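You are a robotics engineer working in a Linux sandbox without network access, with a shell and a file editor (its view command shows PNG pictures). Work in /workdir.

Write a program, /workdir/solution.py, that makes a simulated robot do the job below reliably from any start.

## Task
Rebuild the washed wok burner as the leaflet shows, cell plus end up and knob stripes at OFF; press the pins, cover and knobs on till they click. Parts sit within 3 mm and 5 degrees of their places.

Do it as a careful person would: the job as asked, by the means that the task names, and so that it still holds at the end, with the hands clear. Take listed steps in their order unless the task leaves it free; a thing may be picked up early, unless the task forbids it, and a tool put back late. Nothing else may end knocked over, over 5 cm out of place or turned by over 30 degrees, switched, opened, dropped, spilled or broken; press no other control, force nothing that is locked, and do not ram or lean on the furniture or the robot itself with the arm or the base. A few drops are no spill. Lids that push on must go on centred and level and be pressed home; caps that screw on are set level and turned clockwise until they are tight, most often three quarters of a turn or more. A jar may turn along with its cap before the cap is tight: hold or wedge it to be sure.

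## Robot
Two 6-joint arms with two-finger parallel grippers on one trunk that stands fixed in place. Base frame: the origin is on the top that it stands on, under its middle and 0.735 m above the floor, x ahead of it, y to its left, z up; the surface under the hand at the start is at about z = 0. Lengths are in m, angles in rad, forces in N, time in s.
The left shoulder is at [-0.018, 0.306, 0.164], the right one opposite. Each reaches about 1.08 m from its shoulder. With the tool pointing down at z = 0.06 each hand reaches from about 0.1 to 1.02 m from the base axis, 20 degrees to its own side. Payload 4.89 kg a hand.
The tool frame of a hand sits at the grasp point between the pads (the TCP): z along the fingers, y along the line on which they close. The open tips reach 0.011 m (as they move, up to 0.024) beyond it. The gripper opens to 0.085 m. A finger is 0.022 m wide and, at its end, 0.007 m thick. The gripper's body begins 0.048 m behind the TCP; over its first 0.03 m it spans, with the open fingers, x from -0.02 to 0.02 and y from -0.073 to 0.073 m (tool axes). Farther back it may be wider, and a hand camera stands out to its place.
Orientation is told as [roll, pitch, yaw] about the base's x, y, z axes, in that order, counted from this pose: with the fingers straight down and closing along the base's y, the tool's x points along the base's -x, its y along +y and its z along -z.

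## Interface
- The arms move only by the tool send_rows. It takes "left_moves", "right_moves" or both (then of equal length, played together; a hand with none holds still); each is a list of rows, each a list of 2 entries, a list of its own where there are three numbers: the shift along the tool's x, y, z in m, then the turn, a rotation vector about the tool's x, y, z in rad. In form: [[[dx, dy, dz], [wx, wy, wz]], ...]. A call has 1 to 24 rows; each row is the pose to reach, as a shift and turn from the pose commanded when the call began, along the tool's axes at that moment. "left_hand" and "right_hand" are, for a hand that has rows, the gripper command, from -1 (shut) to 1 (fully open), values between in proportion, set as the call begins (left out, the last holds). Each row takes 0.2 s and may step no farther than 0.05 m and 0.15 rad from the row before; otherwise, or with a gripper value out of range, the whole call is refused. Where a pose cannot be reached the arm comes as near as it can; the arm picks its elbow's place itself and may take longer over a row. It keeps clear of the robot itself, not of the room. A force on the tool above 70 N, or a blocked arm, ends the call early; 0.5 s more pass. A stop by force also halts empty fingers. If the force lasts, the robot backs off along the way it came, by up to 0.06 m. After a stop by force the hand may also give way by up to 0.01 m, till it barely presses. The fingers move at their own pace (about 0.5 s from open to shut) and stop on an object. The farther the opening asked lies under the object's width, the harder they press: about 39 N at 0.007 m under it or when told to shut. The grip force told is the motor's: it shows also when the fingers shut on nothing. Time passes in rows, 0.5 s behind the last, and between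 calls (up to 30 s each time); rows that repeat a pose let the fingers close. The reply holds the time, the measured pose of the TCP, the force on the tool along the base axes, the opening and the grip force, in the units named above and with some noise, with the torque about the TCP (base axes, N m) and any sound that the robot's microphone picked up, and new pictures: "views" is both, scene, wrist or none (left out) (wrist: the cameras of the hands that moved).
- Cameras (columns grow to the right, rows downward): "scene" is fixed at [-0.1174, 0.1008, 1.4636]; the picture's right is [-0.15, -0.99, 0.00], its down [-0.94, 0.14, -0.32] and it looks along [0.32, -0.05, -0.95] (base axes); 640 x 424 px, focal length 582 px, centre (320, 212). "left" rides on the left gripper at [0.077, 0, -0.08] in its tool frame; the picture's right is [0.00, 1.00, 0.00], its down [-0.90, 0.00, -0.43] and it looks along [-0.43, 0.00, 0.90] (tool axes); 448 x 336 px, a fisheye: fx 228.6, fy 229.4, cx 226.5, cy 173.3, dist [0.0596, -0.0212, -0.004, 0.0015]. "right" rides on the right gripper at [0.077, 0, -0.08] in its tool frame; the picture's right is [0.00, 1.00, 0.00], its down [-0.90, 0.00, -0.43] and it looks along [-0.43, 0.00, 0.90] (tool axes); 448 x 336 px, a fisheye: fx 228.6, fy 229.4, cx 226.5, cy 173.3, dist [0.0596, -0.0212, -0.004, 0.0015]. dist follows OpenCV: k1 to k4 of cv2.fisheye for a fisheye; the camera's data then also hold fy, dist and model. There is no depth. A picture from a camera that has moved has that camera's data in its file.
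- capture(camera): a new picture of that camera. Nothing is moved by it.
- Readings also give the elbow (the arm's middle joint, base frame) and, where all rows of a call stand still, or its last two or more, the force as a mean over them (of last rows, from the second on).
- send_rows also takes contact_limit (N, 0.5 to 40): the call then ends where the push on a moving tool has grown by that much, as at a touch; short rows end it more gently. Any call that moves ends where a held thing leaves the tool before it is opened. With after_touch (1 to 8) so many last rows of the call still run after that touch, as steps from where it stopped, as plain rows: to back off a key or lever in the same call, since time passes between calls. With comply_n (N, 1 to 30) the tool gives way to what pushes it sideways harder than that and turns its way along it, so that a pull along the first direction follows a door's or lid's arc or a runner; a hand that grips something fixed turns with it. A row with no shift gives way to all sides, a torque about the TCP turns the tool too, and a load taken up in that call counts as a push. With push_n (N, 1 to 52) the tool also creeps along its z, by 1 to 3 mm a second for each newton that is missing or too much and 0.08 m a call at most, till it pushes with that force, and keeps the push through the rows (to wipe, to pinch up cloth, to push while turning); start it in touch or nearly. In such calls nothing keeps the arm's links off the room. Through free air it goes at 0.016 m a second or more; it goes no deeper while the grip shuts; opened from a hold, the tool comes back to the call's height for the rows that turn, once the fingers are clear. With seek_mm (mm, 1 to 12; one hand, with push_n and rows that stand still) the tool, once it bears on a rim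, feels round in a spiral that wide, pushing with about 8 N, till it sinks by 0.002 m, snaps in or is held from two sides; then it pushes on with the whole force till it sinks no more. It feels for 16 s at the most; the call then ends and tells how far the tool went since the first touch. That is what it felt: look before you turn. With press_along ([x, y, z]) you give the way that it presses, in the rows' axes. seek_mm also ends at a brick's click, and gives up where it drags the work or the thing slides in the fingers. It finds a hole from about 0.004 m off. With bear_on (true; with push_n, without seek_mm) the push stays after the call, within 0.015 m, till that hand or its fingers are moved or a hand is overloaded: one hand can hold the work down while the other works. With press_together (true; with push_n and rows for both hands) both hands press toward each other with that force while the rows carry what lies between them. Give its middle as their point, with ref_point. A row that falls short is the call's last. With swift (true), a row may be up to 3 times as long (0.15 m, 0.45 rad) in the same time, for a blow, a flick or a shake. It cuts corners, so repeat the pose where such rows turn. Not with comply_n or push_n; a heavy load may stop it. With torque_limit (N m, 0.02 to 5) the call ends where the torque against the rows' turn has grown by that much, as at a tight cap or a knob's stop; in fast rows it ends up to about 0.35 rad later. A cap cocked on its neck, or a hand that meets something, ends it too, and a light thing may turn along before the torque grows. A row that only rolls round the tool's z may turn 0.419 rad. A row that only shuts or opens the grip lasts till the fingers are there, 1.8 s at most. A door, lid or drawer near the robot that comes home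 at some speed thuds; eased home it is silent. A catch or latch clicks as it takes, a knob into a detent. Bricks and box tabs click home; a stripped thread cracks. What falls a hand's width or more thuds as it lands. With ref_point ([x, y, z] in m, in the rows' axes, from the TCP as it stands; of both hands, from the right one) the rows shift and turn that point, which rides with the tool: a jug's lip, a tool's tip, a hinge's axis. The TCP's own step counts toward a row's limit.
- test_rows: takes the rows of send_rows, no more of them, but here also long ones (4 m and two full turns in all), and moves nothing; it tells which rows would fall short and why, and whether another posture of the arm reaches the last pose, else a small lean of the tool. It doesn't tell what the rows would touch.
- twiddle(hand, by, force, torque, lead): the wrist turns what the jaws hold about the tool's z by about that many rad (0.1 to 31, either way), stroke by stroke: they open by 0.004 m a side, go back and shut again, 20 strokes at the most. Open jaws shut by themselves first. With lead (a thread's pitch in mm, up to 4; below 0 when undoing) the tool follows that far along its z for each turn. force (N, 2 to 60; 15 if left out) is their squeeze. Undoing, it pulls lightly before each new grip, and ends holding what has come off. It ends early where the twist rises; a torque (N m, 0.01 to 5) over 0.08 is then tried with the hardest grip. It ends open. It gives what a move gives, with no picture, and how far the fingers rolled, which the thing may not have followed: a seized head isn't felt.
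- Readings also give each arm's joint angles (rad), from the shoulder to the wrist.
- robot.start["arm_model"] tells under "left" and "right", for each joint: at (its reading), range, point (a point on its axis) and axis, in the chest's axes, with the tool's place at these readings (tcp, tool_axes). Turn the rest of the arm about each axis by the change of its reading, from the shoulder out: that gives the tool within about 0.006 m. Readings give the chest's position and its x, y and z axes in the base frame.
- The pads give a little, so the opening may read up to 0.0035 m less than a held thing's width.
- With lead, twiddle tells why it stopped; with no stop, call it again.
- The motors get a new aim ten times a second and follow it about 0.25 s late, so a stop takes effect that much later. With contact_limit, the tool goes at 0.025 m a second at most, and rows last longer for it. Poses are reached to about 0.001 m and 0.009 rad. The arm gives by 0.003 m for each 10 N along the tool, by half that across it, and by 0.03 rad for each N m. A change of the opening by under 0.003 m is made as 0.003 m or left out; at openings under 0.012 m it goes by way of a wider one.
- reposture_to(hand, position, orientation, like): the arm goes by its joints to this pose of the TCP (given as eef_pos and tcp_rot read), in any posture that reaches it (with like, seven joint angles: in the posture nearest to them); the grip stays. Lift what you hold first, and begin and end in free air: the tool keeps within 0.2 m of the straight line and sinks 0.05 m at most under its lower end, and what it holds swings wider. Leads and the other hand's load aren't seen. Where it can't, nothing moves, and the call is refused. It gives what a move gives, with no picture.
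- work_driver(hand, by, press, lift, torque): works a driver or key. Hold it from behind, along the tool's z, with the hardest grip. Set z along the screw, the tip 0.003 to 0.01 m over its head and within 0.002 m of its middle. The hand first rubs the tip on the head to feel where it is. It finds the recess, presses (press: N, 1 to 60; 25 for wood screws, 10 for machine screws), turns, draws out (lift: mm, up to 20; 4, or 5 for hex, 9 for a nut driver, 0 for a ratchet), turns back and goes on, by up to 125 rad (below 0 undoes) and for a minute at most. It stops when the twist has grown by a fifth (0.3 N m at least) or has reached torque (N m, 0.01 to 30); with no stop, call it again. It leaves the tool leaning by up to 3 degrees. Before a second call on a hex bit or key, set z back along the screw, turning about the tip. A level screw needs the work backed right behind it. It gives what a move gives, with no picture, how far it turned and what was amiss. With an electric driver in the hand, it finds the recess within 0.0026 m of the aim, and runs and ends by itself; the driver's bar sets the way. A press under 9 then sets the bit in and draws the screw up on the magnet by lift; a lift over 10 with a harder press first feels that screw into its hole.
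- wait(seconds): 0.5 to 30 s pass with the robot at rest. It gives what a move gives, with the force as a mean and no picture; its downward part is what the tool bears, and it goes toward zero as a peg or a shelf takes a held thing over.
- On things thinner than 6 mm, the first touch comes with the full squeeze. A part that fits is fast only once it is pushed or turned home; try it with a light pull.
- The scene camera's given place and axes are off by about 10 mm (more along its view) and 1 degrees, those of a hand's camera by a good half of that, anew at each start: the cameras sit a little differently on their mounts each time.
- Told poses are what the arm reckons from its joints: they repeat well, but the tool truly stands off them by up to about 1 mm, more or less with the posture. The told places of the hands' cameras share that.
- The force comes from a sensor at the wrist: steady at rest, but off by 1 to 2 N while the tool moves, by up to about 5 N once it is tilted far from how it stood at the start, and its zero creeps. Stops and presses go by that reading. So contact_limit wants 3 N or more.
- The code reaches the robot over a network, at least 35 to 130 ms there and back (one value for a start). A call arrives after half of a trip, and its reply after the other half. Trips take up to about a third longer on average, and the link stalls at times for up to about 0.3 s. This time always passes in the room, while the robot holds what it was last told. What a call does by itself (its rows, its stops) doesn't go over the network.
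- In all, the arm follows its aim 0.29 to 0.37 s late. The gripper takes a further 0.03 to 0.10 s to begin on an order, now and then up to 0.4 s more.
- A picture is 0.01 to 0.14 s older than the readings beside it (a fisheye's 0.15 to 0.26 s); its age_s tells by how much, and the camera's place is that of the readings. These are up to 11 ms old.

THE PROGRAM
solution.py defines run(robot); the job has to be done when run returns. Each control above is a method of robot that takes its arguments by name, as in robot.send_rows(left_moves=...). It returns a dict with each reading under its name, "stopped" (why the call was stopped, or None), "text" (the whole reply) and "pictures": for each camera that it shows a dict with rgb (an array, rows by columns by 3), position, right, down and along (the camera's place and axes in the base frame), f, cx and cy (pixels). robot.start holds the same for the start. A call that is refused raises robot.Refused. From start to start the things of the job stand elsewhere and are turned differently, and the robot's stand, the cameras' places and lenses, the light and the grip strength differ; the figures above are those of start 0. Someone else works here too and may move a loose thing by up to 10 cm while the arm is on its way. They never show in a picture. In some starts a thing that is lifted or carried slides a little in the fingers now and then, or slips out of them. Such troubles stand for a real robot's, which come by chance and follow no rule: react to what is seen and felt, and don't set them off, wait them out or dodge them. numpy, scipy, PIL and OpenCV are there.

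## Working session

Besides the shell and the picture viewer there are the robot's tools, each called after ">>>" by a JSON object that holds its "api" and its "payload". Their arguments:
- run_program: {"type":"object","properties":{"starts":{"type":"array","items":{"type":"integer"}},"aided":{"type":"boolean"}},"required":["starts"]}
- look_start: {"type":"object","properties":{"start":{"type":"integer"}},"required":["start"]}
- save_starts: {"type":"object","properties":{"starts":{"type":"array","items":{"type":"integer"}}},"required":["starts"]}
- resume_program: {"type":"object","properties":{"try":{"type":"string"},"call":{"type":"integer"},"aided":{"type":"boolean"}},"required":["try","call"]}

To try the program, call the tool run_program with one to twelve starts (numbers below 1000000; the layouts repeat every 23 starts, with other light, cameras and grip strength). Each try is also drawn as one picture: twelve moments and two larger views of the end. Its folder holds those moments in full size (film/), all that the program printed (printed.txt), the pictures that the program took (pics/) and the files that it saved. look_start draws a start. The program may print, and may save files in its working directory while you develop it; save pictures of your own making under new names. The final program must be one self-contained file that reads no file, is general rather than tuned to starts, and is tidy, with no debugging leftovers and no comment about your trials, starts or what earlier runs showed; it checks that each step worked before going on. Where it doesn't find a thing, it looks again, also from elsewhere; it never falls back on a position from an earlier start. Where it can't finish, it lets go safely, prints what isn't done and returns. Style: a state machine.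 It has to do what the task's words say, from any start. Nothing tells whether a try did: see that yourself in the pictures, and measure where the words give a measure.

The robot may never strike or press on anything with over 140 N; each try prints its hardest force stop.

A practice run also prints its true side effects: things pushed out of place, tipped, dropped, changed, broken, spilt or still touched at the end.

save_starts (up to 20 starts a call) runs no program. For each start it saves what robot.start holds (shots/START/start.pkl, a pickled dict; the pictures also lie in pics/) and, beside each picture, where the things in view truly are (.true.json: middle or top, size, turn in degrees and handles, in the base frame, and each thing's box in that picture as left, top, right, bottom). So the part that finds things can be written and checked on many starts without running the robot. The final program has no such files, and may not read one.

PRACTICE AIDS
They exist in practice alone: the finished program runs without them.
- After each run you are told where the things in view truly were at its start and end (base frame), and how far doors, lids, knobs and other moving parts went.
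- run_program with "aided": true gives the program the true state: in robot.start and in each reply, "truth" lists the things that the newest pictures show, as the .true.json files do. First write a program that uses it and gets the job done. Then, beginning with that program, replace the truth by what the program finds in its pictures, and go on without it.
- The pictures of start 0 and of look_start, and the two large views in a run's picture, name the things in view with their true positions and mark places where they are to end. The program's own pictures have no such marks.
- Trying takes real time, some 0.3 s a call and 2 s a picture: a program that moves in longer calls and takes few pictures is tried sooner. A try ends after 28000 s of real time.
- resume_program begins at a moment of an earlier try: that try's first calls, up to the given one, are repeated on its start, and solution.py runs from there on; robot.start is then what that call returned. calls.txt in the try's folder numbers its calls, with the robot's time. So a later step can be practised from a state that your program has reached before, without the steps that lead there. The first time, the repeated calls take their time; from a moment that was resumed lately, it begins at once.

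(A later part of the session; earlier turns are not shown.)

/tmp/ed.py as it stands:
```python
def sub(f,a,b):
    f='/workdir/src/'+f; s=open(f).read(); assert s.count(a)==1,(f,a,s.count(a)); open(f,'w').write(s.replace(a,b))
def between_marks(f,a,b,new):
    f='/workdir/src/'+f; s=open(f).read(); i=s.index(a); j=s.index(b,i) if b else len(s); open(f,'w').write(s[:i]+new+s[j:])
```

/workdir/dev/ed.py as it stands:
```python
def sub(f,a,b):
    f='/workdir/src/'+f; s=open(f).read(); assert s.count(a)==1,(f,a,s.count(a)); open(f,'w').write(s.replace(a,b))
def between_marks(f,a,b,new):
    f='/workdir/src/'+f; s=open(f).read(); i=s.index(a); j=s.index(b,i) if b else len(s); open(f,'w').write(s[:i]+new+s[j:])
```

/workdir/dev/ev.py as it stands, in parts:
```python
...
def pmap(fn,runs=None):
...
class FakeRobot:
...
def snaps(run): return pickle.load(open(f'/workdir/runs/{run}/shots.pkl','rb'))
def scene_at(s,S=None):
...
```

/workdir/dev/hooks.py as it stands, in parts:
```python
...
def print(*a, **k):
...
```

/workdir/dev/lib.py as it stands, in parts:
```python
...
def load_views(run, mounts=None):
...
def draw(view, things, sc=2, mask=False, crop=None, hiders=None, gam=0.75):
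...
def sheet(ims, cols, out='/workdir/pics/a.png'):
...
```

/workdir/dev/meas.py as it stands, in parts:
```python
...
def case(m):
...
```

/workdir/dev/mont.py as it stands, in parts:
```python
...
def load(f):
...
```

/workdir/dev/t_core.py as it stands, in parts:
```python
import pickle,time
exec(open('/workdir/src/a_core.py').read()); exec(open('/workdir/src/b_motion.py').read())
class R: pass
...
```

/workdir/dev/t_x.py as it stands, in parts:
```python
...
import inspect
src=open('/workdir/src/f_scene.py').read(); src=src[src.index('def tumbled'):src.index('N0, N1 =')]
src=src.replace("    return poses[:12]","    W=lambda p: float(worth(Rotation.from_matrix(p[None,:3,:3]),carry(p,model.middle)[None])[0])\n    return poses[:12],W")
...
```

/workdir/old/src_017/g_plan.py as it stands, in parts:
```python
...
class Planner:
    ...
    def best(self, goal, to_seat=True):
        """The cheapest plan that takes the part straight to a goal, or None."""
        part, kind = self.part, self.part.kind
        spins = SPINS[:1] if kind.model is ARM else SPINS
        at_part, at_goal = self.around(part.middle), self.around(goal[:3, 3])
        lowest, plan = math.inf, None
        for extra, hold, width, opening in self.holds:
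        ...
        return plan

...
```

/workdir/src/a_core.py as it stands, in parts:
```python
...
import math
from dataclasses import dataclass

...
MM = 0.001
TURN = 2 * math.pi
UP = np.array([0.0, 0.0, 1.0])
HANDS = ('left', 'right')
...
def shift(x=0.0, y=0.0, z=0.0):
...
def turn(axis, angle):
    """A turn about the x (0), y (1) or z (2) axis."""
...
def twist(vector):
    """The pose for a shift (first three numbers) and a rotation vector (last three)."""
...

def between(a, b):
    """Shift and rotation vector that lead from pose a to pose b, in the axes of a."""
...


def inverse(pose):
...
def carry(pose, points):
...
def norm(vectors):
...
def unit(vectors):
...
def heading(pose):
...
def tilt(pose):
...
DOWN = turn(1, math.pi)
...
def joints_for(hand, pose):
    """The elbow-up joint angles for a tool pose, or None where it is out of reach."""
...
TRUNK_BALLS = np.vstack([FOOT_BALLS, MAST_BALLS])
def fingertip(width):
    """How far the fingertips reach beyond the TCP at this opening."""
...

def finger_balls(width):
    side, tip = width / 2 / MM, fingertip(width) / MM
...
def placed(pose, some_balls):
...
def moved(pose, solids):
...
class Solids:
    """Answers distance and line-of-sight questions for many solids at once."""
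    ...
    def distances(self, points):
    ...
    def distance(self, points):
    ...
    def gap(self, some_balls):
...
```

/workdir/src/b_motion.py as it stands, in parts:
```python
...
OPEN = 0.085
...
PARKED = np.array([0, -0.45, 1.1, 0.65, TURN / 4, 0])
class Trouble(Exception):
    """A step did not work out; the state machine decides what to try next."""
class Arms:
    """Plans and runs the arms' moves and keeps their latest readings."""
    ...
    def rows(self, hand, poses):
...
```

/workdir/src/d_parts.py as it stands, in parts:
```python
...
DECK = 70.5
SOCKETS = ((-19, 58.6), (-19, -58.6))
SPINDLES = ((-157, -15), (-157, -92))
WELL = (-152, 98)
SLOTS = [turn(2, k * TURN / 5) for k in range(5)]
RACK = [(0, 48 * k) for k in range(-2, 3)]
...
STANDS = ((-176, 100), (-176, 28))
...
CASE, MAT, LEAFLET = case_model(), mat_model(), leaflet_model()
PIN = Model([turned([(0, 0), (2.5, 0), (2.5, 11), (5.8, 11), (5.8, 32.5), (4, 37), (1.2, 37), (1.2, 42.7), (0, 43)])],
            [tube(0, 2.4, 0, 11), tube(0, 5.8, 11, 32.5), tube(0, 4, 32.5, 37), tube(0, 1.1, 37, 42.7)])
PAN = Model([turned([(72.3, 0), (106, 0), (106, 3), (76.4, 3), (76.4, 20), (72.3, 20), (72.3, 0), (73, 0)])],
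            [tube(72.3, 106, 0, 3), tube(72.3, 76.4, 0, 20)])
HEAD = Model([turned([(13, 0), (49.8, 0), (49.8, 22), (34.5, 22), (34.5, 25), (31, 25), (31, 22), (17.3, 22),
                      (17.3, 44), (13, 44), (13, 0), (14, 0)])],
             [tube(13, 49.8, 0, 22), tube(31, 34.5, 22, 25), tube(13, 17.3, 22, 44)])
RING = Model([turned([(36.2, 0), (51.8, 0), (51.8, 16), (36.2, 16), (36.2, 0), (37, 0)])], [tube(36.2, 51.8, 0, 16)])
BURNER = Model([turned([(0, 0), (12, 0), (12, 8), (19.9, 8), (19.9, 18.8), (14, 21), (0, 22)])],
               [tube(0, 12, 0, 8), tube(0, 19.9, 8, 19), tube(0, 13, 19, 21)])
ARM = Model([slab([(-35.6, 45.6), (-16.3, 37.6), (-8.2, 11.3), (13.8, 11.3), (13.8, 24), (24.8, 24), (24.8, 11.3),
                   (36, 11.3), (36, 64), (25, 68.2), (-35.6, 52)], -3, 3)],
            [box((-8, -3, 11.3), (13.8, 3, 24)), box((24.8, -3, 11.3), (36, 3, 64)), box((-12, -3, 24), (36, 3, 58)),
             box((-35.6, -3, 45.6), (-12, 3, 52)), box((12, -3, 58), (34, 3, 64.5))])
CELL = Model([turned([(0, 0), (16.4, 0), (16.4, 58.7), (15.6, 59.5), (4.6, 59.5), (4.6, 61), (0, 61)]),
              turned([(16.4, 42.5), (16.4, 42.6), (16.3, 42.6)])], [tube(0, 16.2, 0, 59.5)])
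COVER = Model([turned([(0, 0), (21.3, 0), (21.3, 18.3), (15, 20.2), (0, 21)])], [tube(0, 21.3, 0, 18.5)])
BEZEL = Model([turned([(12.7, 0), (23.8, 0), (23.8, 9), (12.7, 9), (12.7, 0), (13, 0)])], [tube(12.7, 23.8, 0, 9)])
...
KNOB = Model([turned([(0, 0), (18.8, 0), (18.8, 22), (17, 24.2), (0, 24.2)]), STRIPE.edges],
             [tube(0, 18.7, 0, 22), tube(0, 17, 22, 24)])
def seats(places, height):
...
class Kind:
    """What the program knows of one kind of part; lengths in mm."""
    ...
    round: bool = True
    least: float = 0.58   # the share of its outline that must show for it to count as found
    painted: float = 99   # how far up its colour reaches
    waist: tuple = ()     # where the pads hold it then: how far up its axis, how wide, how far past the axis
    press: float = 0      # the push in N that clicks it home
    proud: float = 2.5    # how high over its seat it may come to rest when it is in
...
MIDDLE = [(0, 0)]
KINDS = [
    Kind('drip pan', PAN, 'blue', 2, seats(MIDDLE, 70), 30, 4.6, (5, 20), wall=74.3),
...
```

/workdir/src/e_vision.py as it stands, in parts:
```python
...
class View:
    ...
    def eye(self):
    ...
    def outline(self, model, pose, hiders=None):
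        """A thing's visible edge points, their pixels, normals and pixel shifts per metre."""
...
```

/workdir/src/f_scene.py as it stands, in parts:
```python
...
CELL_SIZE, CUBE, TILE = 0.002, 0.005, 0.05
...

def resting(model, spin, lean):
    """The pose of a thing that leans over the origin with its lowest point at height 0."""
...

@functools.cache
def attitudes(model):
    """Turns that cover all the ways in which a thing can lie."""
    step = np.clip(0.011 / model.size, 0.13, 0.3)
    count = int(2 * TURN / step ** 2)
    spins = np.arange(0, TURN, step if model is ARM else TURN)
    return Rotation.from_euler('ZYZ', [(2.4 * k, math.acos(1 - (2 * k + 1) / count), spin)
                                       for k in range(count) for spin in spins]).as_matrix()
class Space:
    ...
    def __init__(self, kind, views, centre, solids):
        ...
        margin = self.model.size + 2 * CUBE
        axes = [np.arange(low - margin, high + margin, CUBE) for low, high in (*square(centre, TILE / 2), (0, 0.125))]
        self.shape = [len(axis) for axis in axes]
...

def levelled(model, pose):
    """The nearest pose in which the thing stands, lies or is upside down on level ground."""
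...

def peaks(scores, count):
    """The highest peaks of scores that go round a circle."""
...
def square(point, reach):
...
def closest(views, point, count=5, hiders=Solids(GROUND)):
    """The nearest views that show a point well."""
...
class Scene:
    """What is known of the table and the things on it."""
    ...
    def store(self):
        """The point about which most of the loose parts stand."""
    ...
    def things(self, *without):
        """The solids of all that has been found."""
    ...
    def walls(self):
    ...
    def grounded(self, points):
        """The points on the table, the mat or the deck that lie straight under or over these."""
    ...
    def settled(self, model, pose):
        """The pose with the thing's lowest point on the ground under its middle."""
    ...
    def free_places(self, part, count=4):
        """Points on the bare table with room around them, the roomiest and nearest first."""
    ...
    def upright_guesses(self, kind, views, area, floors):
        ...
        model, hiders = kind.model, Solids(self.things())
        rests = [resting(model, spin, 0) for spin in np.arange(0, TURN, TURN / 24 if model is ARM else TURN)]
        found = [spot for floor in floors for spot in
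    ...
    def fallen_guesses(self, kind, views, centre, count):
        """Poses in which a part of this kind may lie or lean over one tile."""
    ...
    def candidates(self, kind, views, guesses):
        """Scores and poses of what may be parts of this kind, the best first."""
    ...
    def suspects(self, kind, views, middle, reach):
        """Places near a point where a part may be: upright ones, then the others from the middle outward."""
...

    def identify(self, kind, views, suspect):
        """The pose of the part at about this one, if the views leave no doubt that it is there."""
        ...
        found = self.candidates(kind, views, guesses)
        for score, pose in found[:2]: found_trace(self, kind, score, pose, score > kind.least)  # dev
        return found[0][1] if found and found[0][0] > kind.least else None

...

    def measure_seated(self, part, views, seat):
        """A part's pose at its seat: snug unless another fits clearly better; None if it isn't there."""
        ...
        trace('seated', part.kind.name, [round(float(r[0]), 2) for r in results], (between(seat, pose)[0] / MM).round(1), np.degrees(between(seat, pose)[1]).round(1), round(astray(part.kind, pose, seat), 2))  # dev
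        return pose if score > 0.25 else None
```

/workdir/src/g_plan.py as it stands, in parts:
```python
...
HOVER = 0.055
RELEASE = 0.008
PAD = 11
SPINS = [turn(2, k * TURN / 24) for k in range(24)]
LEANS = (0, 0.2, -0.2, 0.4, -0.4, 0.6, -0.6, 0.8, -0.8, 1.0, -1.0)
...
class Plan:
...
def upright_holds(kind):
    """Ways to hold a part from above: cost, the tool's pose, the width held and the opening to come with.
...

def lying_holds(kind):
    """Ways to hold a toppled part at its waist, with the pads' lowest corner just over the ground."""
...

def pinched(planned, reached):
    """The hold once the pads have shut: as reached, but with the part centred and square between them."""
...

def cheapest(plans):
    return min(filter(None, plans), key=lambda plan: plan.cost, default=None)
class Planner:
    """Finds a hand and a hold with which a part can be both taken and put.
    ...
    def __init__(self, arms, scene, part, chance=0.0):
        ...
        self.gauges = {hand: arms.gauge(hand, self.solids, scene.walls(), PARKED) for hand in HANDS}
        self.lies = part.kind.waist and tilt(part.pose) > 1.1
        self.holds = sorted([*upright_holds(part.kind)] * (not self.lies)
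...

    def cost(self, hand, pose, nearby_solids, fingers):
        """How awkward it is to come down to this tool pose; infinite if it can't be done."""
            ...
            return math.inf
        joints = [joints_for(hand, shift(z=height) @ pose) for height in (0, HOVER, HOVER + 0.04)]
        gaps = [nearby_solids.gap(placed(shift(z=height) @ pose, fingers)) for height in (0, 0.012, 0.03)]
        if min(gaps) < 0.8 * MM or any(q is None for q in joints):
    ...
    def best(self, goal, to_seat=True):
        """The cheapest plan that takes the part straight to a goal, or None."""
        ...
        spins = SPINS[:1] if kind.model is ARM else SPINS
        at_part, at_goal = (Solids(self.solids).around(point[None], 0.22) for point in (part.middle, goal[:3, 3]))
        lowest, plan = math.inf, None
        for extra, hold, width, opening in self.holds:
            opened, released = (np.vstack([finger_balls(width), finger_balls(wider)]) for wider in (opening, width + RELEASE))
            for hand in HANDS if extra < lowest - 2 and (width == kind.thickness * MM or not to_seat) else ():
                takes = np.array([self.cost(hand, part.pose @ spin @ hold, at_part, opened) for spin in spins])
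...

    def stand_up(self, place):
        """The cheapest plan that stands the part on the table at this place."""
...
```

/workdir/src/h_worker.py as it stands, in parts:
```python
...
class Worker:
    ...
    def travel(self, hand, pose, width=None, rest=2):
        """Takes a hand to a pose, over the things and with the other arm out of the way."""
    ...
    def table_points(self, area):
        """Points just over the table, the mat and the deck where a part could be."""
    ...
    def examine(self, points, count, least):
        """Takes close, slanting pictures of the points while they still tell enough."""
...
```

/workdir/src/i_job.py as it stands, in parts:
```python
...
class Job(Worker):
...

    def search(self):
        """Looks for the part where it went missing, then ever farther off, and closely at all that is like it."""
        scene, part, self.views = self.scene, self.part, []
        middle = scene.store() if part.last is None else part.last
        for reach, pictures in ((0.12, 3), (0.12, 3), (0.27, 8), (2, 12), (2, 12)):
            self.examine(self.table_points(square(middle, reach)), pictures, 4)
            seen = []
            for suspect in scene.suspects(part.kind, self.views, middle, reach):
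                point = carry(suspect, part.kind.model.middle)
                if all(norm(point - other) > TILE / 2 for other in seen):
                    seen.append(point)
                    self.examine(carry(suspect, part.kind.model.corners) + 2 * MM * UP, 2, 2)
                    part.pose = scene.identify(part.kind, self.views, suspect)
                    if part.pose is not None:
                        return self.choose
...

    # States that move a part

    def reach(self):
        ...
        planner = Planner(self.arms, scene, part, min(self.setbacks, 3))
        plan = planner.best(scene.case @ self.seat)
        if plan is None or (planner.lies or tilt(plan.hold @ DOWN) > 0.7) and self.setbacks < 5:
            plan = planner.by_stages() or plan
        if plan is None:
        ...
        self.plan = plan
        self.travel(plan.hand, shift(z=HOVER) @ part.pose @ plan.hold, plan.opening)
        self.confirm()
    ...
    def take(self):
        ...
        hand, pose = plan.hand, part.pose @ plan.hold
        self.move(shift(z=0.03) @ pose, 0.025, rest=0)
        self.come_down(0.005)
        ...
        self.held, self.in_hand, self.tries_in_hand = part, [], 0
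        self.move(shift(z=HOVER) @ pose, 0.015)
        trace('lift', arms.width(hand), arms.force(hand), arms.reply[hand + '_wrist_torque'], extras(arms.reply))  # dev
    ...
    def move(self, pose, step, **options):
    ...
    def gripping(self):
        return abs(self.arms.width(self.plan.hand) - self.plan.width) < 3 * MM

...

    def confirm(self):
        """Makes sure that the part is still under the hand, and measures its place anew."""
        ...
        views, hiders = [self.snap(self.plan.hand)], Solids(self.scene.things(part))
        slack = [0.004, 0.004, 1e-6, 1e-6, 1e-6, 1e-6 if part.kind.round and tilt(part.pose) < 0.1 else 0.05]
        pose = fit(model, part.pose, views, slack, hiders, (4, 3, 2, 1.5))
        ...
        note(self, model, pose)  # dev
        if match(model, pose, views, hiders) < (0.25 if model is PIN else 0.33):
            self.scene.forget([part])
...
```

```bash
cd /workdir; cat > /tmp/e.py <<'E'
exec(open('/workdir/dev/ed.py').read())
F,G,D,J,A='f_scene.py','g_plan.py','d_parts.py','i_job.py','a_core.py'
sub(A,'def between(a, b):','''def tipped(start, end):
    """The smallest turn that takes one direction to another."""
    return twist(np.r_[0, 0, 0, unit(np.cross(start, end)) * math.acos(np.clip(start @ end, -1, 1))])


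def between(a, b):''')
between_marks(F,'def resting(','@functools.cache','''def resting(model, spin, up=UP):
    """The pose of a thing over the origin, with its lowest point at height 0 and this side of it up."""
    pose = turn(2, spin) @ tipped(up, UP) @ shift(*-model.middle)
    return shift(z=-carry(pose, model.edges[:, 0])[:, 2].min()) @ pose


def side_up(model, direction):
    """Of the sides that can be up when a thing lies flat, the one nearest to a direction."""
    return unit(direction * [model is not ARM, 1, 0])


def levelled(model, pose):
    """The nearest pose in which the thing stands, lies or is upside down on level ground."""
    up, middle = pose[2, :3], shift(*carry(pose, model.middle))
    rest = unit(up * UP) if abs(up[2]) > 0.7 else side_up(model, up)
    return middle @ tipped(pose[:3, :3] @ rest, UP) @ inverse(middle) @ pose


''')
s=open('/workdir/src/'+F).read(); i=s.rindex('def levelled('); j=s.index('def peaks(',i); open('/workdir/src/'+F,'w').write(s[:i]+s[j:])
sub(F,'resting(model, spin, 0) for spin','resting(model, spin) for spin')
sub(F,'(0, 0.125))]','(0, 0.14))]')
sub(F,'def measure_seated(self, part, views, seat):','def measure_seated(self, part, views, seat, least=0.25):')
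sub(F,'return pose if score > 0.25 else None','return pose if score > least else None')
sub(F,'def identify(self, kind, views, suspect):','def identify(self, kind, views, suspect, least):')
sub(F,'pose, score > kind.least)  # dev','pose, score > least)  # dev'); sub(F,'found[0][0] > kind.least else','found[0][0] > least else')
between_marks(D,'    least: float','    press: float','''    least: float = 0.57   # the share of its outline that must show for it to count as found
    painted: float = 99   # how far up its colour reaches
    widths: tuple = ()    # where it can be held when it has fallen: along which axis, at which x and z, how wide
''')
between_marks(D,'KINDS = [',None,'''PIN_WIDTHS = ((0, 0, 23, 12), (2, 0, 21.5, 42))
ARM_WIDTHS = ((0, 0.2, 48.8, 71.6), (2, 25, 39.7, 56.5), (1, 20, 55, 6), (1, 25, 32, 6), (1, -5, 46, 6))
KINDS = [
    Kind('drip pan', PAN, 'blue', 2, seats(MIDDLE, 70), 30, 4.6, (5, 20), wall=74.3),
    Kind('white spark pin', PIN, 'white', 22, seats(SOCKETS[:1], 71.5), 10.5, 12, (21, 33),
         least=0.47, widths=PIN_WIDTHS, press=25, proud=8.6),
    Kind('copper flame sensor', PIN, 'copper', 22, seats(SOCKETS[1:], 71.5), 10.5, 12, (21, 33),
         least=0.52, widths=PIN_WIDTHS, press=25, proud=8.6),
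    Kind('burner head', HEAD, None, 22, seats(MIDDLE, 70), 28.5, 35, (28, 44)),
    Kind('flame ring', RING, 'brass', 16, seats(MIDDLE, 92), 4, 17, (5, 16), wall=43.3),
    Kind('centre burner', BURNER, 'brass', 18.8, seats(MIDDLE, 106), 8, 40, (9, 19),
         widths=((0, 0, 13.5, 40), (2, 0, 11, 22))),
    Kind('support arm', ARM, 'dark', 38, [slot @ shift(94.2 * MM, 0, 62.4 * MM) for slot in SLOTS], 26.5, 6, (42, 64),
         wall=17, round=False, widths=ARM_WIDTHS, homes=seats(RACK, 0)),
    Kind('cell', CELL, 'red', 14, seats([WELL], 28), 43.5, 33, (48, 59),
         painted=42, widths=((0, 0, 33, 33), (2, 0, 30.5, 61))),
    Kind('cell cover', COVER, 'dark', 18.3, seats([WELL], 75.5), 14, 43, (7, 18),
         widths=((0, 0, 9, 43), (2, 0, 10.5, 21)), press=25, proud=4.5),
    Kind('bezel', BEZEL, None, 9, seats(SPINDLES, DECK), 8, 48, (1.5, 9),
         widths=((0, 0, 4.5, 48), (2, 0, 4.5, 9)), homes=seats(STANDS, 15)),
    Kind('knob', KNOB, 'dark', 22, seats(SPINDLES, 79), 16.5, 38, (8, 24),
         round=False, widths=((0, 0, 12, 38), (2, 0, 12, 24)), press=25, proud=4.5)]
''')
between_marks(G,'def lying_holds(','def pinched(','''def free_holds(kind, pose):
    """Ways to hold a part in any pose: across one of its widths, with the pads' lowest corner a little deeper."""
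    for axis, x, z, width in kind.widths:
        for spin in SPINS[:12 if axis == 0 and kind.model is not ARM else 1]:
            across = spin @ shift(x * MM, 0, z * MM) @ tipped(*np.eye(3)[[1, axis]])
            up = (pose @ across)[2, :3]
            across = across @ turn(1, math.atan2(up[0], up[2]))
            for lean, (shallow, depth), (tight, spare) in itertools.product(
                    LEANS if abs(up[1]) < 0.72 else (), ((0, 9), (1, 4.4), (4, 1.9)), ((0, 22), (0.6, 10), (4, 5))):
                sine, cosine = abs(math.sin(lean)) + 1e-9, math.cos(lean)
                aside = PAD * cosine - (min(depth * cosine / sine, 2 * PAD * cosine) - depth * sine / cosine) / 2
                hold = (across @ shift(-np.sign(lean) * aside * MM, 0, (PAD * sine - depth) * MM)
                        @ turn(1, lean) @ DOWN @ shift(z=-fingertip(width * MM)))
                if kind.model.bulk.gap(placed(hold, finger_balls((width + 3) * MM))) > 0:
                    for way in (hold, hold @ turn(2, TURN / 2)):
                        yield shallow + tight + 3 * abs(up[1]), way, width * MM, min((width + spare) * MM, OPEN)


def above(pose, height):
    """A tool pose drawn back as steeply upward as can be without going sideways to the pads."""
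    return shift(*height * unit(UP - pose[2, 1] * pose[:3, 1])) @ pose


''')
between_marks(G,'        self.lies = ','    def cost(','''        self.holds = sorted(upright_holds(part.kind), key=lambda entry: entry[0])

    def around(self, point):
        return Solids(self.solids).around(point[None], 0.22)

''')
sub(G,'joints_for(hand, shift(z=height) @ pose) for height in (0, HOVER, HOVER + 0.04)','joints_for(hand, above(pose, height)) for height in (0, HOVER, HOVER + 0.04)')
sub(G,'placed(shift(z=height) @ pose, fingers)) for height in (0, 0.012, 0.03)','placed(above(pose, height), fingers)) for height in (0, 0.012, 0.03)')
sub(G,'''        at_part, at_goal = (Solids(self.solids).around(point[None], 0.22) for point in (part.middle, goal[:3, 3]))
''','''        at_part, at_goal = self.around(part.middle), self.around(goal[:3, 3])
''')
sub(G,'''            opened, released = (np.vstack([finger_balls(width), finger_balls(wider)]) for wider in (opening, width + RELEASE))
            for hand in HANDS if extra < lowest - 2 and (width == kind.thickness * MM or not to_seat) else ():''','''            opened, released = swept(width, opening), swept(width, width + RELEASE)
            for hand in HANDS if extra < lowest - 2 else ():''')
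sub(G,'def cheapest(','''@functools.cache
def swept(width, opening):
    """The room that the fingers need to go between two openings."""
    return np.vstack([finger_balls(width), finger_balls(opening)])


def cheapest(''')
between_marks(G,'    def stand_up(self',None,'''    def takes(self):
        """All the ways to take the part however it lies, as plans without a goal, the cheapest first."""
        part, plans, nearby_solids = self.part, [], self.around(self.part.middle)
        for (extra, hold, width, opening), hand in itertools.product(free_holds(part.kind, part.pose), HANDS):
            cost = extra + self.cost(hand, part.pose @ hold, nearby_solids, swept(width, opening))
            if cost < math.inf:
                plans.append(Plan(cost + self.chance * self.arms.random.random(), hand, hold, width, opening, None))
        return sorted(plans, key=lambda plan: plan.cost)

    def puts(self, takes, places, standing):
        """The plans that end the cheapest takes by standing the part, or else by laying it, at a place."""
        model, tries = self.part.kind.model, dict.fromkeys(HANDS, 0)
        surroundings = [self.around(place) for place in places]
        for take in takes:
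            up = UP if standing else side_up(model, -take.hold[:3, 2])
            rest, fingers = resting(model, 0, up), swept(take.width, take.width + RELEASE)
            lowest = (carry(rest @ take.hold, fingers[:, :3])[:, 2] - fingers[:, 3]).min()
            if up @ take.hold[:3, 2] > -0.55 or lowest < (MM if standing else -6 * MM) or tries[take.hand] > 12:
                continue
            tries[take.hand] += 1
            roll, drop = joints_for(take.hand, self.part.pose @ take.hold)[5], max(MM - lowest, 0)
            for (place, nearby_solids), spin in itertools.product(zip(places, surroundings), SPINS[::2]):
                goal = shift(*place + drop * UP) @ spin @ rest
                cost = self.cost(take.hand, goal @ take.hold, nearby_solids, fingers)
                if cost < math.inf:
                    cost += 0.3 * abs(joints_for(take.hand, goal @ take.hold)[5] - roll) + 300 * drop
                    yield replace(take, cost=take.cost + cost, goal=goal, to_seat=False)

    def by_stages(self):
        """A plan that brings the part to a free place on the table, where it can be gripped better."""
        model, places = self.part.kind.model, self.scene.free_places(self.part)
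        spins = np.arange(0, TURN, TURN / 8 if model is ARM else TURN) if tilt(self.part.pose) < 0.7 else ()
        plan = cheapest(self.best(shift(*place) @ resting(model, spin), False) for place in places for spin in spins)
        takes = [] if plan else self.takes()
        return plan or cheapest(self.puts(takes, places, True)) or cheapest(self.puts(takes, places, False))
''')
sub(A,'from dataclasses import dataclass','from dataclasses import dataclass, replace')
sub(J,'''        plan = planner.best(scene.case @ self.seat)
        if plan is None or (planner.lies or tilt(plan.hold @ DOWN) > 0.7) and self.setbacks < 5:
''','''        plan = planner.best(scene.case @ self.seat) if tilt(part.pose) < 1.1 else None
        if plan is None or tilt(plan.hold @ DOWN) > 0.7 and self.setbacks < 5:
''')
sub(J,'self.travel(plan.hand, shift(z=HOVER) @ part.pose @ plan.hold, plan.opening)','self.travel(plan.hand, above(part.pose @ plan.hold, HOVER), plan.opening)')
sub(J,'self.move(shift(z=0.03) @ pose, 0.025, rest=0)','self.move(above(pose, 0.03), 0.025, rest=0)')
sub(J,'self.move(shift(z=HOVER) @ pose, 0.015)','self.move(above(pose, HOVER), 0.015)')
sub(J,'self.plan.width) < 3 * MM','self.plan.width) < 3 * MM + 0.02 * self.plan.width')
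sub(J,'''        slack = [0.004, 0.004, 1e-6''','''        if len(views[0].outline(model, part.pose, hiders)[0]) < 20:
            return
        slack = [0.004, 0.004, 1e-6''')
sub(J,'(0.25 if model is PIN else 0.33)','(0.21 if model is PIN else 0.33)')
between_marks(J,'    def search(self):','    # States that move a part','''    def search(self):
        """Looks for the part where it went missing, then ever farther off."""
        scene, part, self.views = self.scene, self.part, []
        middle = scene.store() if part.last is None else part.last
        for reach, pictures, leeway in ((0.12, 3, 0), (0.12, 3, 0), (0.27, 8, 0.03), (2, 12, 0.03), (2, 12, 0.07)):
            self.examine(self.table_points(square(middle, reach)), pictures, 4)
            part.pose = self.locate(middle, reach, part.kind.least - leeway)
            if part.pose is not None:
                return self.choose
        self.surveyed = False
        self.setbacks += 3
        raise Trouble('it was not found')

''')
sub(J,'    def confirm(self):','''    def locate(self, middle, reach, least):
        """Looks closely at whatever is like the missing part, on its seat or near a point; its pose or None."""
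        scene, part, model = self.scene, self.part, self.part.kind.model
        seat, seen = scene.case @ self.seat, []
        near = closest(self.views, carry(seat, model.middle))
        if len(near) > 1 and (pose := scene.measure_seated(part, near, seat, least - 0.1)) is not None:
            return pose
        for suspect in scene.suspects(part.kind, self.views, middle, reach):
            point = carry(suspect, model.middle)
            if all(norm(point - other) > TILE / 2 for other in seen):
                seen.append(point)
                self.examine(carry(suspect, model.corners) + 2 * MM * UP, 2, 0.5)
                if (pose := scene.identify(part.kind, self.views, suspect, least)) is not None:
                    return pose
        return None

    def confirm(self):''')
E
python3 /tmp/e.py; cat > dev/t_plan.py <<'E'
exec(open('/workdir/dev/ev.py').read())
found_trace=lambda *a:None
def chain(S,part,seat,log):
    A=Arms(FakeRobot({h:PARKED for h in HANDS}))
    for stage in range(4):
        t0=time.time(); P=Planner(A,S,part); plan=P.best(S.case@seat) if tilt(part.pose)<1.1 else None
        if plan is None or tilt(plan.hold@DOWN)>0.7: plan=P.by_stages() or plan
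        if plan is None: log.append(f'NONE({time.time()-t0:.0f}s)'); return False
        log.append(f"{plan.hand[0]} w{plan.width/MM:.0f}/{plan.opening/MM:.0f} c{plan.cost:.1f} lean{tilt(part.pose@plan.hold@DOWN):.1f} {'seat' if plan.to_seat else 'stand' if tilt(plan.goal)<0.1 else 'lay'} {time.time()-t0:.0f}s")
        if plan.to_seat: return True
        part.pose=S.settled(part.kind.model,plan.goal)
    return False
def f(job):
    run,a,b,idx,true,reach=job; SS=snaps(run); S=scene_at(SS[a]); V,_=load_views(run,S.mounts); V=V[a:b]
    part=S.parts[idx] if isinstance(idx,int) else next(p for p in S.parts if idx in p.kind.name and p.pose is None); k=part.kind; part.pose=None
    part.pose=S.candidates(k,V,S.fallen_guesses(k,V,np.array(true),60))[0][1]
    seat=next(s for s in k.seats if not any(p.seat is not None and np.allclose(s,p.seat) for p in S.parts)); log=[]; chain(S,part,seat,log)
    return f'{run} {k.name}: '+' > '.join(log)
if __name__=='__main__' and 't_plan.py' in sys.argv[0]:
  pmap(f,[('017_start119',102,108,'arm',(.423,-.3,.013),.13),('017_start121',101,107,'arm',(.354,-.107,.015),.13),
 ('016_start14',109,114,'arm',(.433,-.072,.05),.13),('016_start20',150,153,'knob',(.263,-.642,.012),.13),
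 ('016_start29',56,67,1,(.527,-.172,.006),.13),('017_start114',32,45,1,(.451,-.313,.019),.13)])
E
export OMP_NUM_THREADS=1 OPENBLAS_NUM_THREADS=1; time timeout 570 python3 dev/t_plan.py 2>&1 | tail -30; python3 --version
```

```text
017_start119 support arm: NONE(0s)
017_start121 support arm: l w72/85 c7.3 lean0.6 stand 2s > r w6/28 c2.7 lean0.0 seat 0s
016_start14 support arm: r w6/15 c5.8 lean0.4 seat 0s
016_start20 knob: r w38/60 c3.1 lean0.6 lay 5s > r w24/46 c0.1 lean0.2 lay 3s > r w24/46 c0.0 lean0.0 lay 3s > r w24/46 c0.0 lean0.0 lay 3s
016_start29 white spark pin: r w12/34 c5.0 lean0.8 stand 2s > r w12/34 c2.4 lean0.2 seat 0s
017_start114 white spark pin: r w12/34 c4.9 lean0.1 stand 5s > r w12/34 c2.3 lean0.2 seat 0s
Python 3.13.15
real	0m29.842s
user	0m50.835s
sys	0m2.669s
```

```bash
cd /workdir; cat > /tmp/t.py <<'E'
exec(open('/workdir/dev/ev.py').read())
SS=snaps('017_start119'); S=scene_at(SS[102]); part=next(p for p in S.parts if 'arm' in p.kind.name and p.pose is None); part.pose=np.load('/tmp/p119.npy')
print(part.pose[:3]); print('case',S.case[:3,3],heading(S.case)); loc=inverse(S.case)@part.pose
print('corners in case frame',(carry(loc,np.array([(-35.6,0,48),(-8,0,11.3),(36,0,11.3),(36,0,64),(25,0,68)])*MM)/MM).round())
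A=Arms(FakeRobot({h:PARKED for h in HANDS})); P=Planner(A,S,part); N=P.around(part.middle); rows=[]
for extra,hold,w,o in free_holds(part.kind,part.pose):
    pose=part.pose@hold; F=swept(w,o); B=placed(pose,F); d=N.distances(B[:,:3])-B[:,3:]; i,j=np.unravel_index(d.argmin(),d.shape)
    rows.append((round(d.min()/MM,1),round(w/MM),round(o/MM),round(extra,1),round(pose[2,2],2),(F[i,:3]/MM).round(),(carry(inverse(S.case),N.solids[j][0][:3,3])/MM).round()))
for r in sorted(rows,key=lambda r:-r[0])[:24:2]: print(r)
print(len(rows))
V,_=load_views('017_start119',S.mounts); near=closest(V[102:120],part.middle,4,Solids(S.things(part)))
sheet([draw(v,[(ARM,part.pose)],2,crop=(part.middle,400),hiders=Solids(S.things(part))) for v in near+closest(V[82:84],part.middle)],3)
E
python3 /tmp/t.py
```

```text
[[ 0.951 -0.037  0.307  0.41 ]
 [-0.288 -0.467  0.836 -0.334]
 [ 0.113 -0.883 -0.455  0.031]]
case [ 0.391 -0.14  -0.   ] -0.004899878820942182
corners in case frame [[   0. -144.    5.]
 [  15. -182.   25.]
 [  57. -195.   30.]
 [  73. -150.    6.]
 [  64. -144.    3.]]
(np.float64(-4.4), 72, 77, np.float64(4.3), np.float64(-0.92), array([  8., -42.,  11.]), array([-35.,  -0.,  35.]))
(np.float64(-4.5), 72, 82, np.float64(0.9), np.float64(-0.92), array([  8., -44.,   9.]), array([-35.,  -0.,  35.]))
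(np.float64(-4.6), 72, 85, np.float64(0.3), np.float64(-0.92), array([  8., -46.,   8.]), array([-35.,  -0.,  35.]))
(np.float64(-5.0), 72, 85, np.float64(4.3), np.float64(-0.54), array([  8., -39.,  12.]), array([-35.,  -0.,  35.]))
(np.float64(-5.0), 72, 82, np.float64(4.9), np.float64(-0.54), array([  8., -39.,  12.]), array([-35.,  -0.,  35.]))
(np.float64(-5.0), 72, 77, np.float64(8.3), np.float64(-0.54), array([  8., -39.,  12.]), array([-35.,  -0.,  35.]))
(np.float64(-6.0), 72, 85, np.float64(1.3), np.float64(-0.54), array([  8., -39.,  12.]), array([-35.,  -0.,  35.]))
(np.float64(-6.0), 72, 82, np.float64(1.9), np.float64(-0.54), array([  8., -39.,  12.]), array([-35.,  -0.,  35.]))
(np.float64(-6.0), 72, 77, np.float64(5.3), np.float64(-0.54), array([  8., -39.,  12.]), array([-35.,  -0.,  35.]))
(np.float64(-6.5), 72, 85, np.float64(0.3), np.float64(-0.82), array([  8., -39.,  12.]), array([-35.,  -0.,  35.]))
(np.float64(-6.5), 72, 82, np.float64(0.9), np.float64(-0.82), array([  8., -39.,  12.]), array([-35.,  -0.,  35.]))
(np.float64(-6.5), 72, 77, np.float64(4.3), np.float64(-0.82), array([  8., -39.,  12.]), array([-35.,  -0.,  35.]))
384
```

View /workdir/pics/a.png

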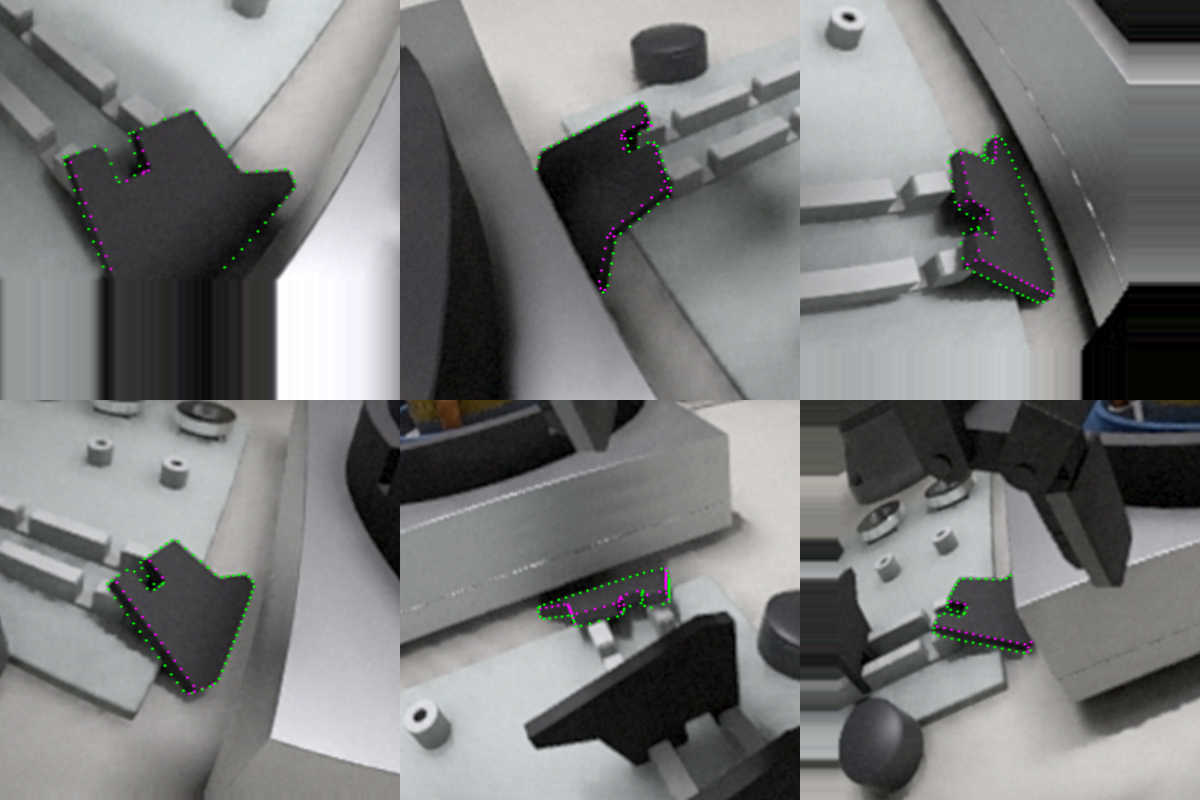

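```bash
cd /workdir; cat > /tmp/e.py <<'E'
exec(open('/workdir/dev/ed.py').read())
G,D='g_plan.py','d_parts.py'
between_marks(G,'def free_holds(','def above(','''def pad_places():
    """Costs and poses of the pads' tips about a point that they are to pinch, in a frame whose z is up.

    Their lowest corner lies a little deeper than the point, and they cover it in their middle or toward one side.
    """
    for lean, (cost, depth), side in itertools.product(LEANS, ((0, 9), (1, 4.4), (4, 1.9)), (0, -1, 1)):
        sine, cosine = abs(math.sin(lean)) + 1e-9, math.cos(lean)
        behind, ahead = depth * sine / cosine, min(depth * cosine / sine, 2 * PAD * cosine)
        play = (behind + ahead) / 2 - 4
        if play > 2 or not side:
            aside = math.copysign(1, lean) * (PAD * cosine - (ahead - behind) / 2 + side * play)
            yield cost + abs(side), shift(-aside * MM, 0, (PAD * sine - depth) * MM) @ turn(1, lean) @ DOWN


def free_holds(kind, pose):
    """Ways to hold a part in any pose, across one of its widths; told like the upright ones."""
    for axis, x, z, width in kind.widths:
        for spin in SPINS[:12 if axis == 0 and kind.model is not ARM else 1]:
            across = spin @ shift(x * MM, 0, z * MM) @ tipped(*np.eye(3)[[1, axis]])
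            up = (pose @ across)[2, :3]
            for cost, tips in pad_places() if abs(up[1]) < 0.72 else ():
                hold = across @ turn(1, math.atan2(up[0], up[2])) @ tips @ shift(z=-fingertip(width * MM))
                if kind.model.bulk.gap(placed(hold, finger_balls((width + 3) * MM))) > 0:
                    for flip, (extra, spare) in itertools.product(SPINS[::12], ((0, 22), (0.6, 10), (4, 5))):
                        yield cost + extra + 3 * abs(up[1]), hold @ flip, width * MM, min((width + spare) * MM, OPEN)


''')
between_marks(G,'    def by_stages(self):',None,'''    def by_stages(self):
        """A plan that brings the part to a free place on the table, where it can be gripped better."""
        model, places = self.part.kind.model, self.scene.free_places(self.part)
        plan = cheapest(self.best(shift(*place) @ resting(model, spin), False)
                        for place in places for spin in np.arange(0, TURN, TURN / 8 if model is ARM else TURN))
        if plan and tilt(self.part.pose) < 0.3:
            return plan
        takes = self.takes()
        return cheapest([plan, *self.puts(takes, places, True)]) or cheapest(self.puts(takes, places, False))
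''')
sub(D,'ARM_WIDTHS = ((0, 0.2, 48.8, 71.6), (2','ARM_WIDTHS = ((0, 0.2, 48.8, 71.6), (0, 11, 22, 50), (2')
sub('a_core.py','def finger_balls(width):','@functools.lru_cache\ndef finger_balls(width):')
E
python3 /tmp/e.py; cat > dev/t_cover.py <<'E'
exec(open('/workdir/dev/t_plan.py').read())
def g(job):
    run,name,how,seed=job; SS=snaps(run); rnd=np.random.default_rng(seed)
    idx=next(i for i,p in enumerate(Scene(TRUNK_BALLS).parts) if name in p.kind.name)
    s=next(s for s in SS if s['held']==idx); S=scene_at(s); part=S.parts[idx]; k=part.kind; M=k.model; part.pose=None
    H=Solids([x for x in S.things() if x[0][2,3]>5*MM]+S.walls())
    for _ in range(20000):
        up={'lie':np.array([0,rnd.choice([-1.,1.]),0]),'flip':-UP}[how[0]]
        rest=resting(M,rnd.uniform(0,TURN),up) if how[0]=='lie' else shift(z=2*M.middle[2])@DOWN
        loc=np.array([rnd.uniform(-.25,.18),rnd.uniform(-.2,.2),0]); p=carry(S.case,loc)
        pose=shift(p[0],p[1])@rest; pts=carry(pose,M.edges[::2,0]); gr=S.grounded(pts)[:,2]
        if gr.max()>0.009: continue
        pose=shift(z=gr.max())@pose; pts=carry(pose,M.edges[::2,0])
        dc=Solids(moved(S.case,CASE.solids)).distance(pts).min()
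        if H.distance(pts).min()>0 and (dc<0.003 if how[1]=='wall' else dc<0.05): break
    part.pose=pose; log=[]; ok=chain(S,part,k.seats[0],log)
    return f"{run[4:]} {name} {how} {'OK ' if ok else 'FAIL'} "+' > '.join(log)
R=['017_start108','017_start113','017_start115','017_start116','017_start118','017_start122']
if 'arm' in sys.argv: J=[(r,'arm',('lie','wall'),i) for i,r in enumerate(R*3)]
else: J=[(R[(i+j)%6],n,h,i) for j,(n,h) in enumerate([('white',('lie','wall')),('knob',('lie','wall')),('cell',('lie','wall')),('cover',('lie','near')),('centre',('lie','near')),('cover',('flip','near')),('centre',('flip','near')),('cell',('flip','near')),('bezel',('lie','near'))]) for i in range(2)]
pmap(g,J)
E
export OMP_NUM_THREADS=1 OPENBLAS_NUM_THREADS=1; timeout 100 python3 dev/t_plan.py 2>&1 | tail -30; timeout 470 python3 dev/t_cover.py arm 2>&1 | tail -30
```

```text
017_start119 support arm: r w50/72 c7.4 lean0.2 lay 3s > r w72/85 c7.7 lean0.8 stand 2s > r w6/28 c2.7 lean0.2 seat 0s
017_start121 support arm: l w72/85 c7.3 lean0.6 stand 3s > r w6/28 c2.7 lean0.0 seat 0s
016_start14 support arm: r w6/15 c5.8 lean0.4 seat 0s
016_start20 knob: r w38/60 c3.1 lean0.6 lay 9s > r w24/46 c0.1 lean0.2 lay 8s > r w24/46 c0.0 lean0.0 lay 8s > r w38/60 c6.8 lean0.6 stand 11s
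016_start29 white spark pin: r w12/34 c5.0 lean0.8 stand 4s > r w12/34 c2.4 lean0.2 seat 0s
017_start114 white spark pin: r w12/34 c3.7 lean0.1 stand 16s > r w12/34 c2.3 lean0.2 seat 0s
start108 arm ('lie', 'wall') FAIL NONE(0s)
start113 arm ('lie', 'wall') FAIL NONE(0s)
start115 arm ('lie', 'wall') OK  r w50/72 c8.5 lean0.2 lay 2s > l w50/72 c8.5 lean0.4 lay 2s > l w72/85 c9.1 lean0.8 stand 2s > l w6/28 c3.6 lean0.2 seat 0s
start116 arm ('lie', 'wall') OK  l w56/78 c8.5 lean0.4 lay 2s > l w72/85 c8.4 lean0.8 stand 1s > l w6/28 c7.3 lean0.8 stand 24s > l w6/28 c2.3 lean0.0 seat 0s
start118 arm ('lie', 'wall') OK  r w72/85 c11.5 lean0.2 lay 1s > r w72/85 c7.9 lean0.6 stand 2s > l w6/28 c2.4 lean0.0 seat 0s
start122 arm ('lie', 'wall') OK  l w56/78 c10.0 lean0.2 lay 1s > l w72/85 c8.1 lean0.8 stand 1s > l w6/28 c3.1 lean0.2 seat 0s
start108 arm ('lie', 'wall') FAIL NONE(1s)
start113 arm ('lie', 'wall') FAIL NONE(0s)
start115 arm ('lie', 'wall') FAIL NONE(0s)
start116 arm ('lie', 'wall') OK  l w50/72 c8.5 lean0.4 lay 1s > l w72/85 c7.7 lean0.8 stand 1s > l w6/28 c7.3 lean0.8 stand 23s > l w6/28 c2.3 lean0.0 seat 0s
start118 arm ('lie', 'wall') OK  l w56/78 c9.0 lean0.2 lay 1s > l w72/85 c7.9 lean0.8 stand 1s > r w6/28 c2.3 lean0.0 seat 0s
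start122 arm ('lie', 'wall') OK  l w56/78 c9.3 lean0.2 lay 1s > l w72/85 c7.8 lean0.8 stand 1s > l w6/28 c3.2 lean0.2 seat 0s
start108 arm ('lie', 'wall') OK  l w50/72 c8.5 lean0.4 lay 2s > l w72/85 c8.5 lean0.4 lay 1s > l w72/85 c7.8 lean0.6 stand 2s > l w6/28 c2.7 lean0.2 seat 0s
start113 arm ('lie', 'wall') OK  l w50/72 c8.5 lean0.2 lay 2s > r w72/85 c7.9 lean0.8 stand 2s > r w6/28 c3.2 lean0.0 seat 0s
start115 arm ('lie', 'wall') FAIL NONE(0s)
start116 arm ('lie', 'wall') FAIL NONE(0s)
start118 arm ('lie', 'wall') OK  l w50/72 c8.5 lean0.2 lay 1s > l w72/85 c8.1 lean0.8 stand 2s > l w6/28 c2.7 lean0.0 seat 0s
start122 arm ('lie', 'wall') FAIL NONE(0s)
```

```bash
cd /workdir; export OMP_NUM_THREADS=1 OPENBLAS_NUM_THREADS=1; timeout 570 python3 dev/t_cover.py 2>&1 | tail -30
```

```text
start108 white ('lie', 'wall') OK  r w12/34 c6.8 lean0.6 stand 4s > r w12/34 c2.5 lean0.2 seat 0s
start113 white ('lie', 'wall') FAIL NONE(1s)
start113 knob ('lie', 'wall') FAIL NONE(1s)
start115 knob ('lie', 'wall') OK  l w38/60 c6.1 lean1.0 stand 11s > l w38/60 c1.7 lean0.0 seat 0s
start115 cell ('lie', 'wall') OK  r w33/43 c3.2 lean0.6 stand 6s > l w33/55 c1.5 lean0.0 seat 0s
start116 cell ('lie', 'wall') FAIL NONE(2s)
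start116 cover ('lie', 'near') FAIL NONE(5s)
start118 cover ('lie', 'near') OK  r w43/65 c0.0 lean0.0 lay 6s > l w43/65 c7.1 lean0.8 stand 10s > l w43/65 c2.4 lean0.0 seat 0s
start118 centre ('lie', 'near') FAIL NONE(2s)
start122 centre ('lie', 'near') OK  r w40/62 c6.9 lean0.6 stand 5s > r w40/62 c2.2 lean0.0 seat 0s
start122 cover ('flip', 'near') OK  l w43/65 c3.3 lean1.0 lay 6s > l w43/65 c6.6 lean0.8 stand 6s > l w43/65 c2.4 lean0.2 seat 0s
start108 cover ('flip', 'near') OK  r w43/65 c3.7 lean0.6 lay 7s > r w21/43 c0.1 lean0.2 lay 7s > r w43/65 c8.1 lean0.6 stand 9s > l w43/65 c2.5 lean0.2 seat 0s
start108 centre ('flip', 'near') FAIL r w40/62 c4.1 lean0.6 lay 6s > r w40/62 c0.3 lean0.2 lay 7s > l w40/62 c0.0 lean0.0 lay 9s > l w40/62 c5.8 lean0.8 stand 7s
start113 centre ('flip', 'near') OK  r w40/62 c4.8 lean0.8 lay 4s > r w40/62 c0.0 lean0.0 lay 6s > l w40/62 c4.4 lean0.6 stand 11s > l w40/62 c2.1 lean0.0 seat 0s
start113 cell ('flip', 'near') FAIL NONE(8s)
start115 cell ('flip', 'near') FAIL r w33/55 c3.6 lean0.6 lay 9s > r w33/55 c0.5 lean0.4 lay 6s > r w33/55 c0.2 lean0.2 lay 6s > r w33/55 c0.0 lean0.0 lay 8s
start115 bezel ('lie', 'near') OK  l w48/70 c7.2 lean0.6 lay 2s > r w48/70 c0.0 lean0.0 lay 8s > l w48/70 c8.5 lean1.0 stand 8s > l w48/70 c4.9 lean0.0 seat 1s
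start116 bezel ('lie', 'near') OK  l w48/53 c16.9 lean0.8 lay 2s > l w48/70 c8.1 lean1.0 stand 5s > l w48/70 c5.0 lean0.0 seat 1s
```

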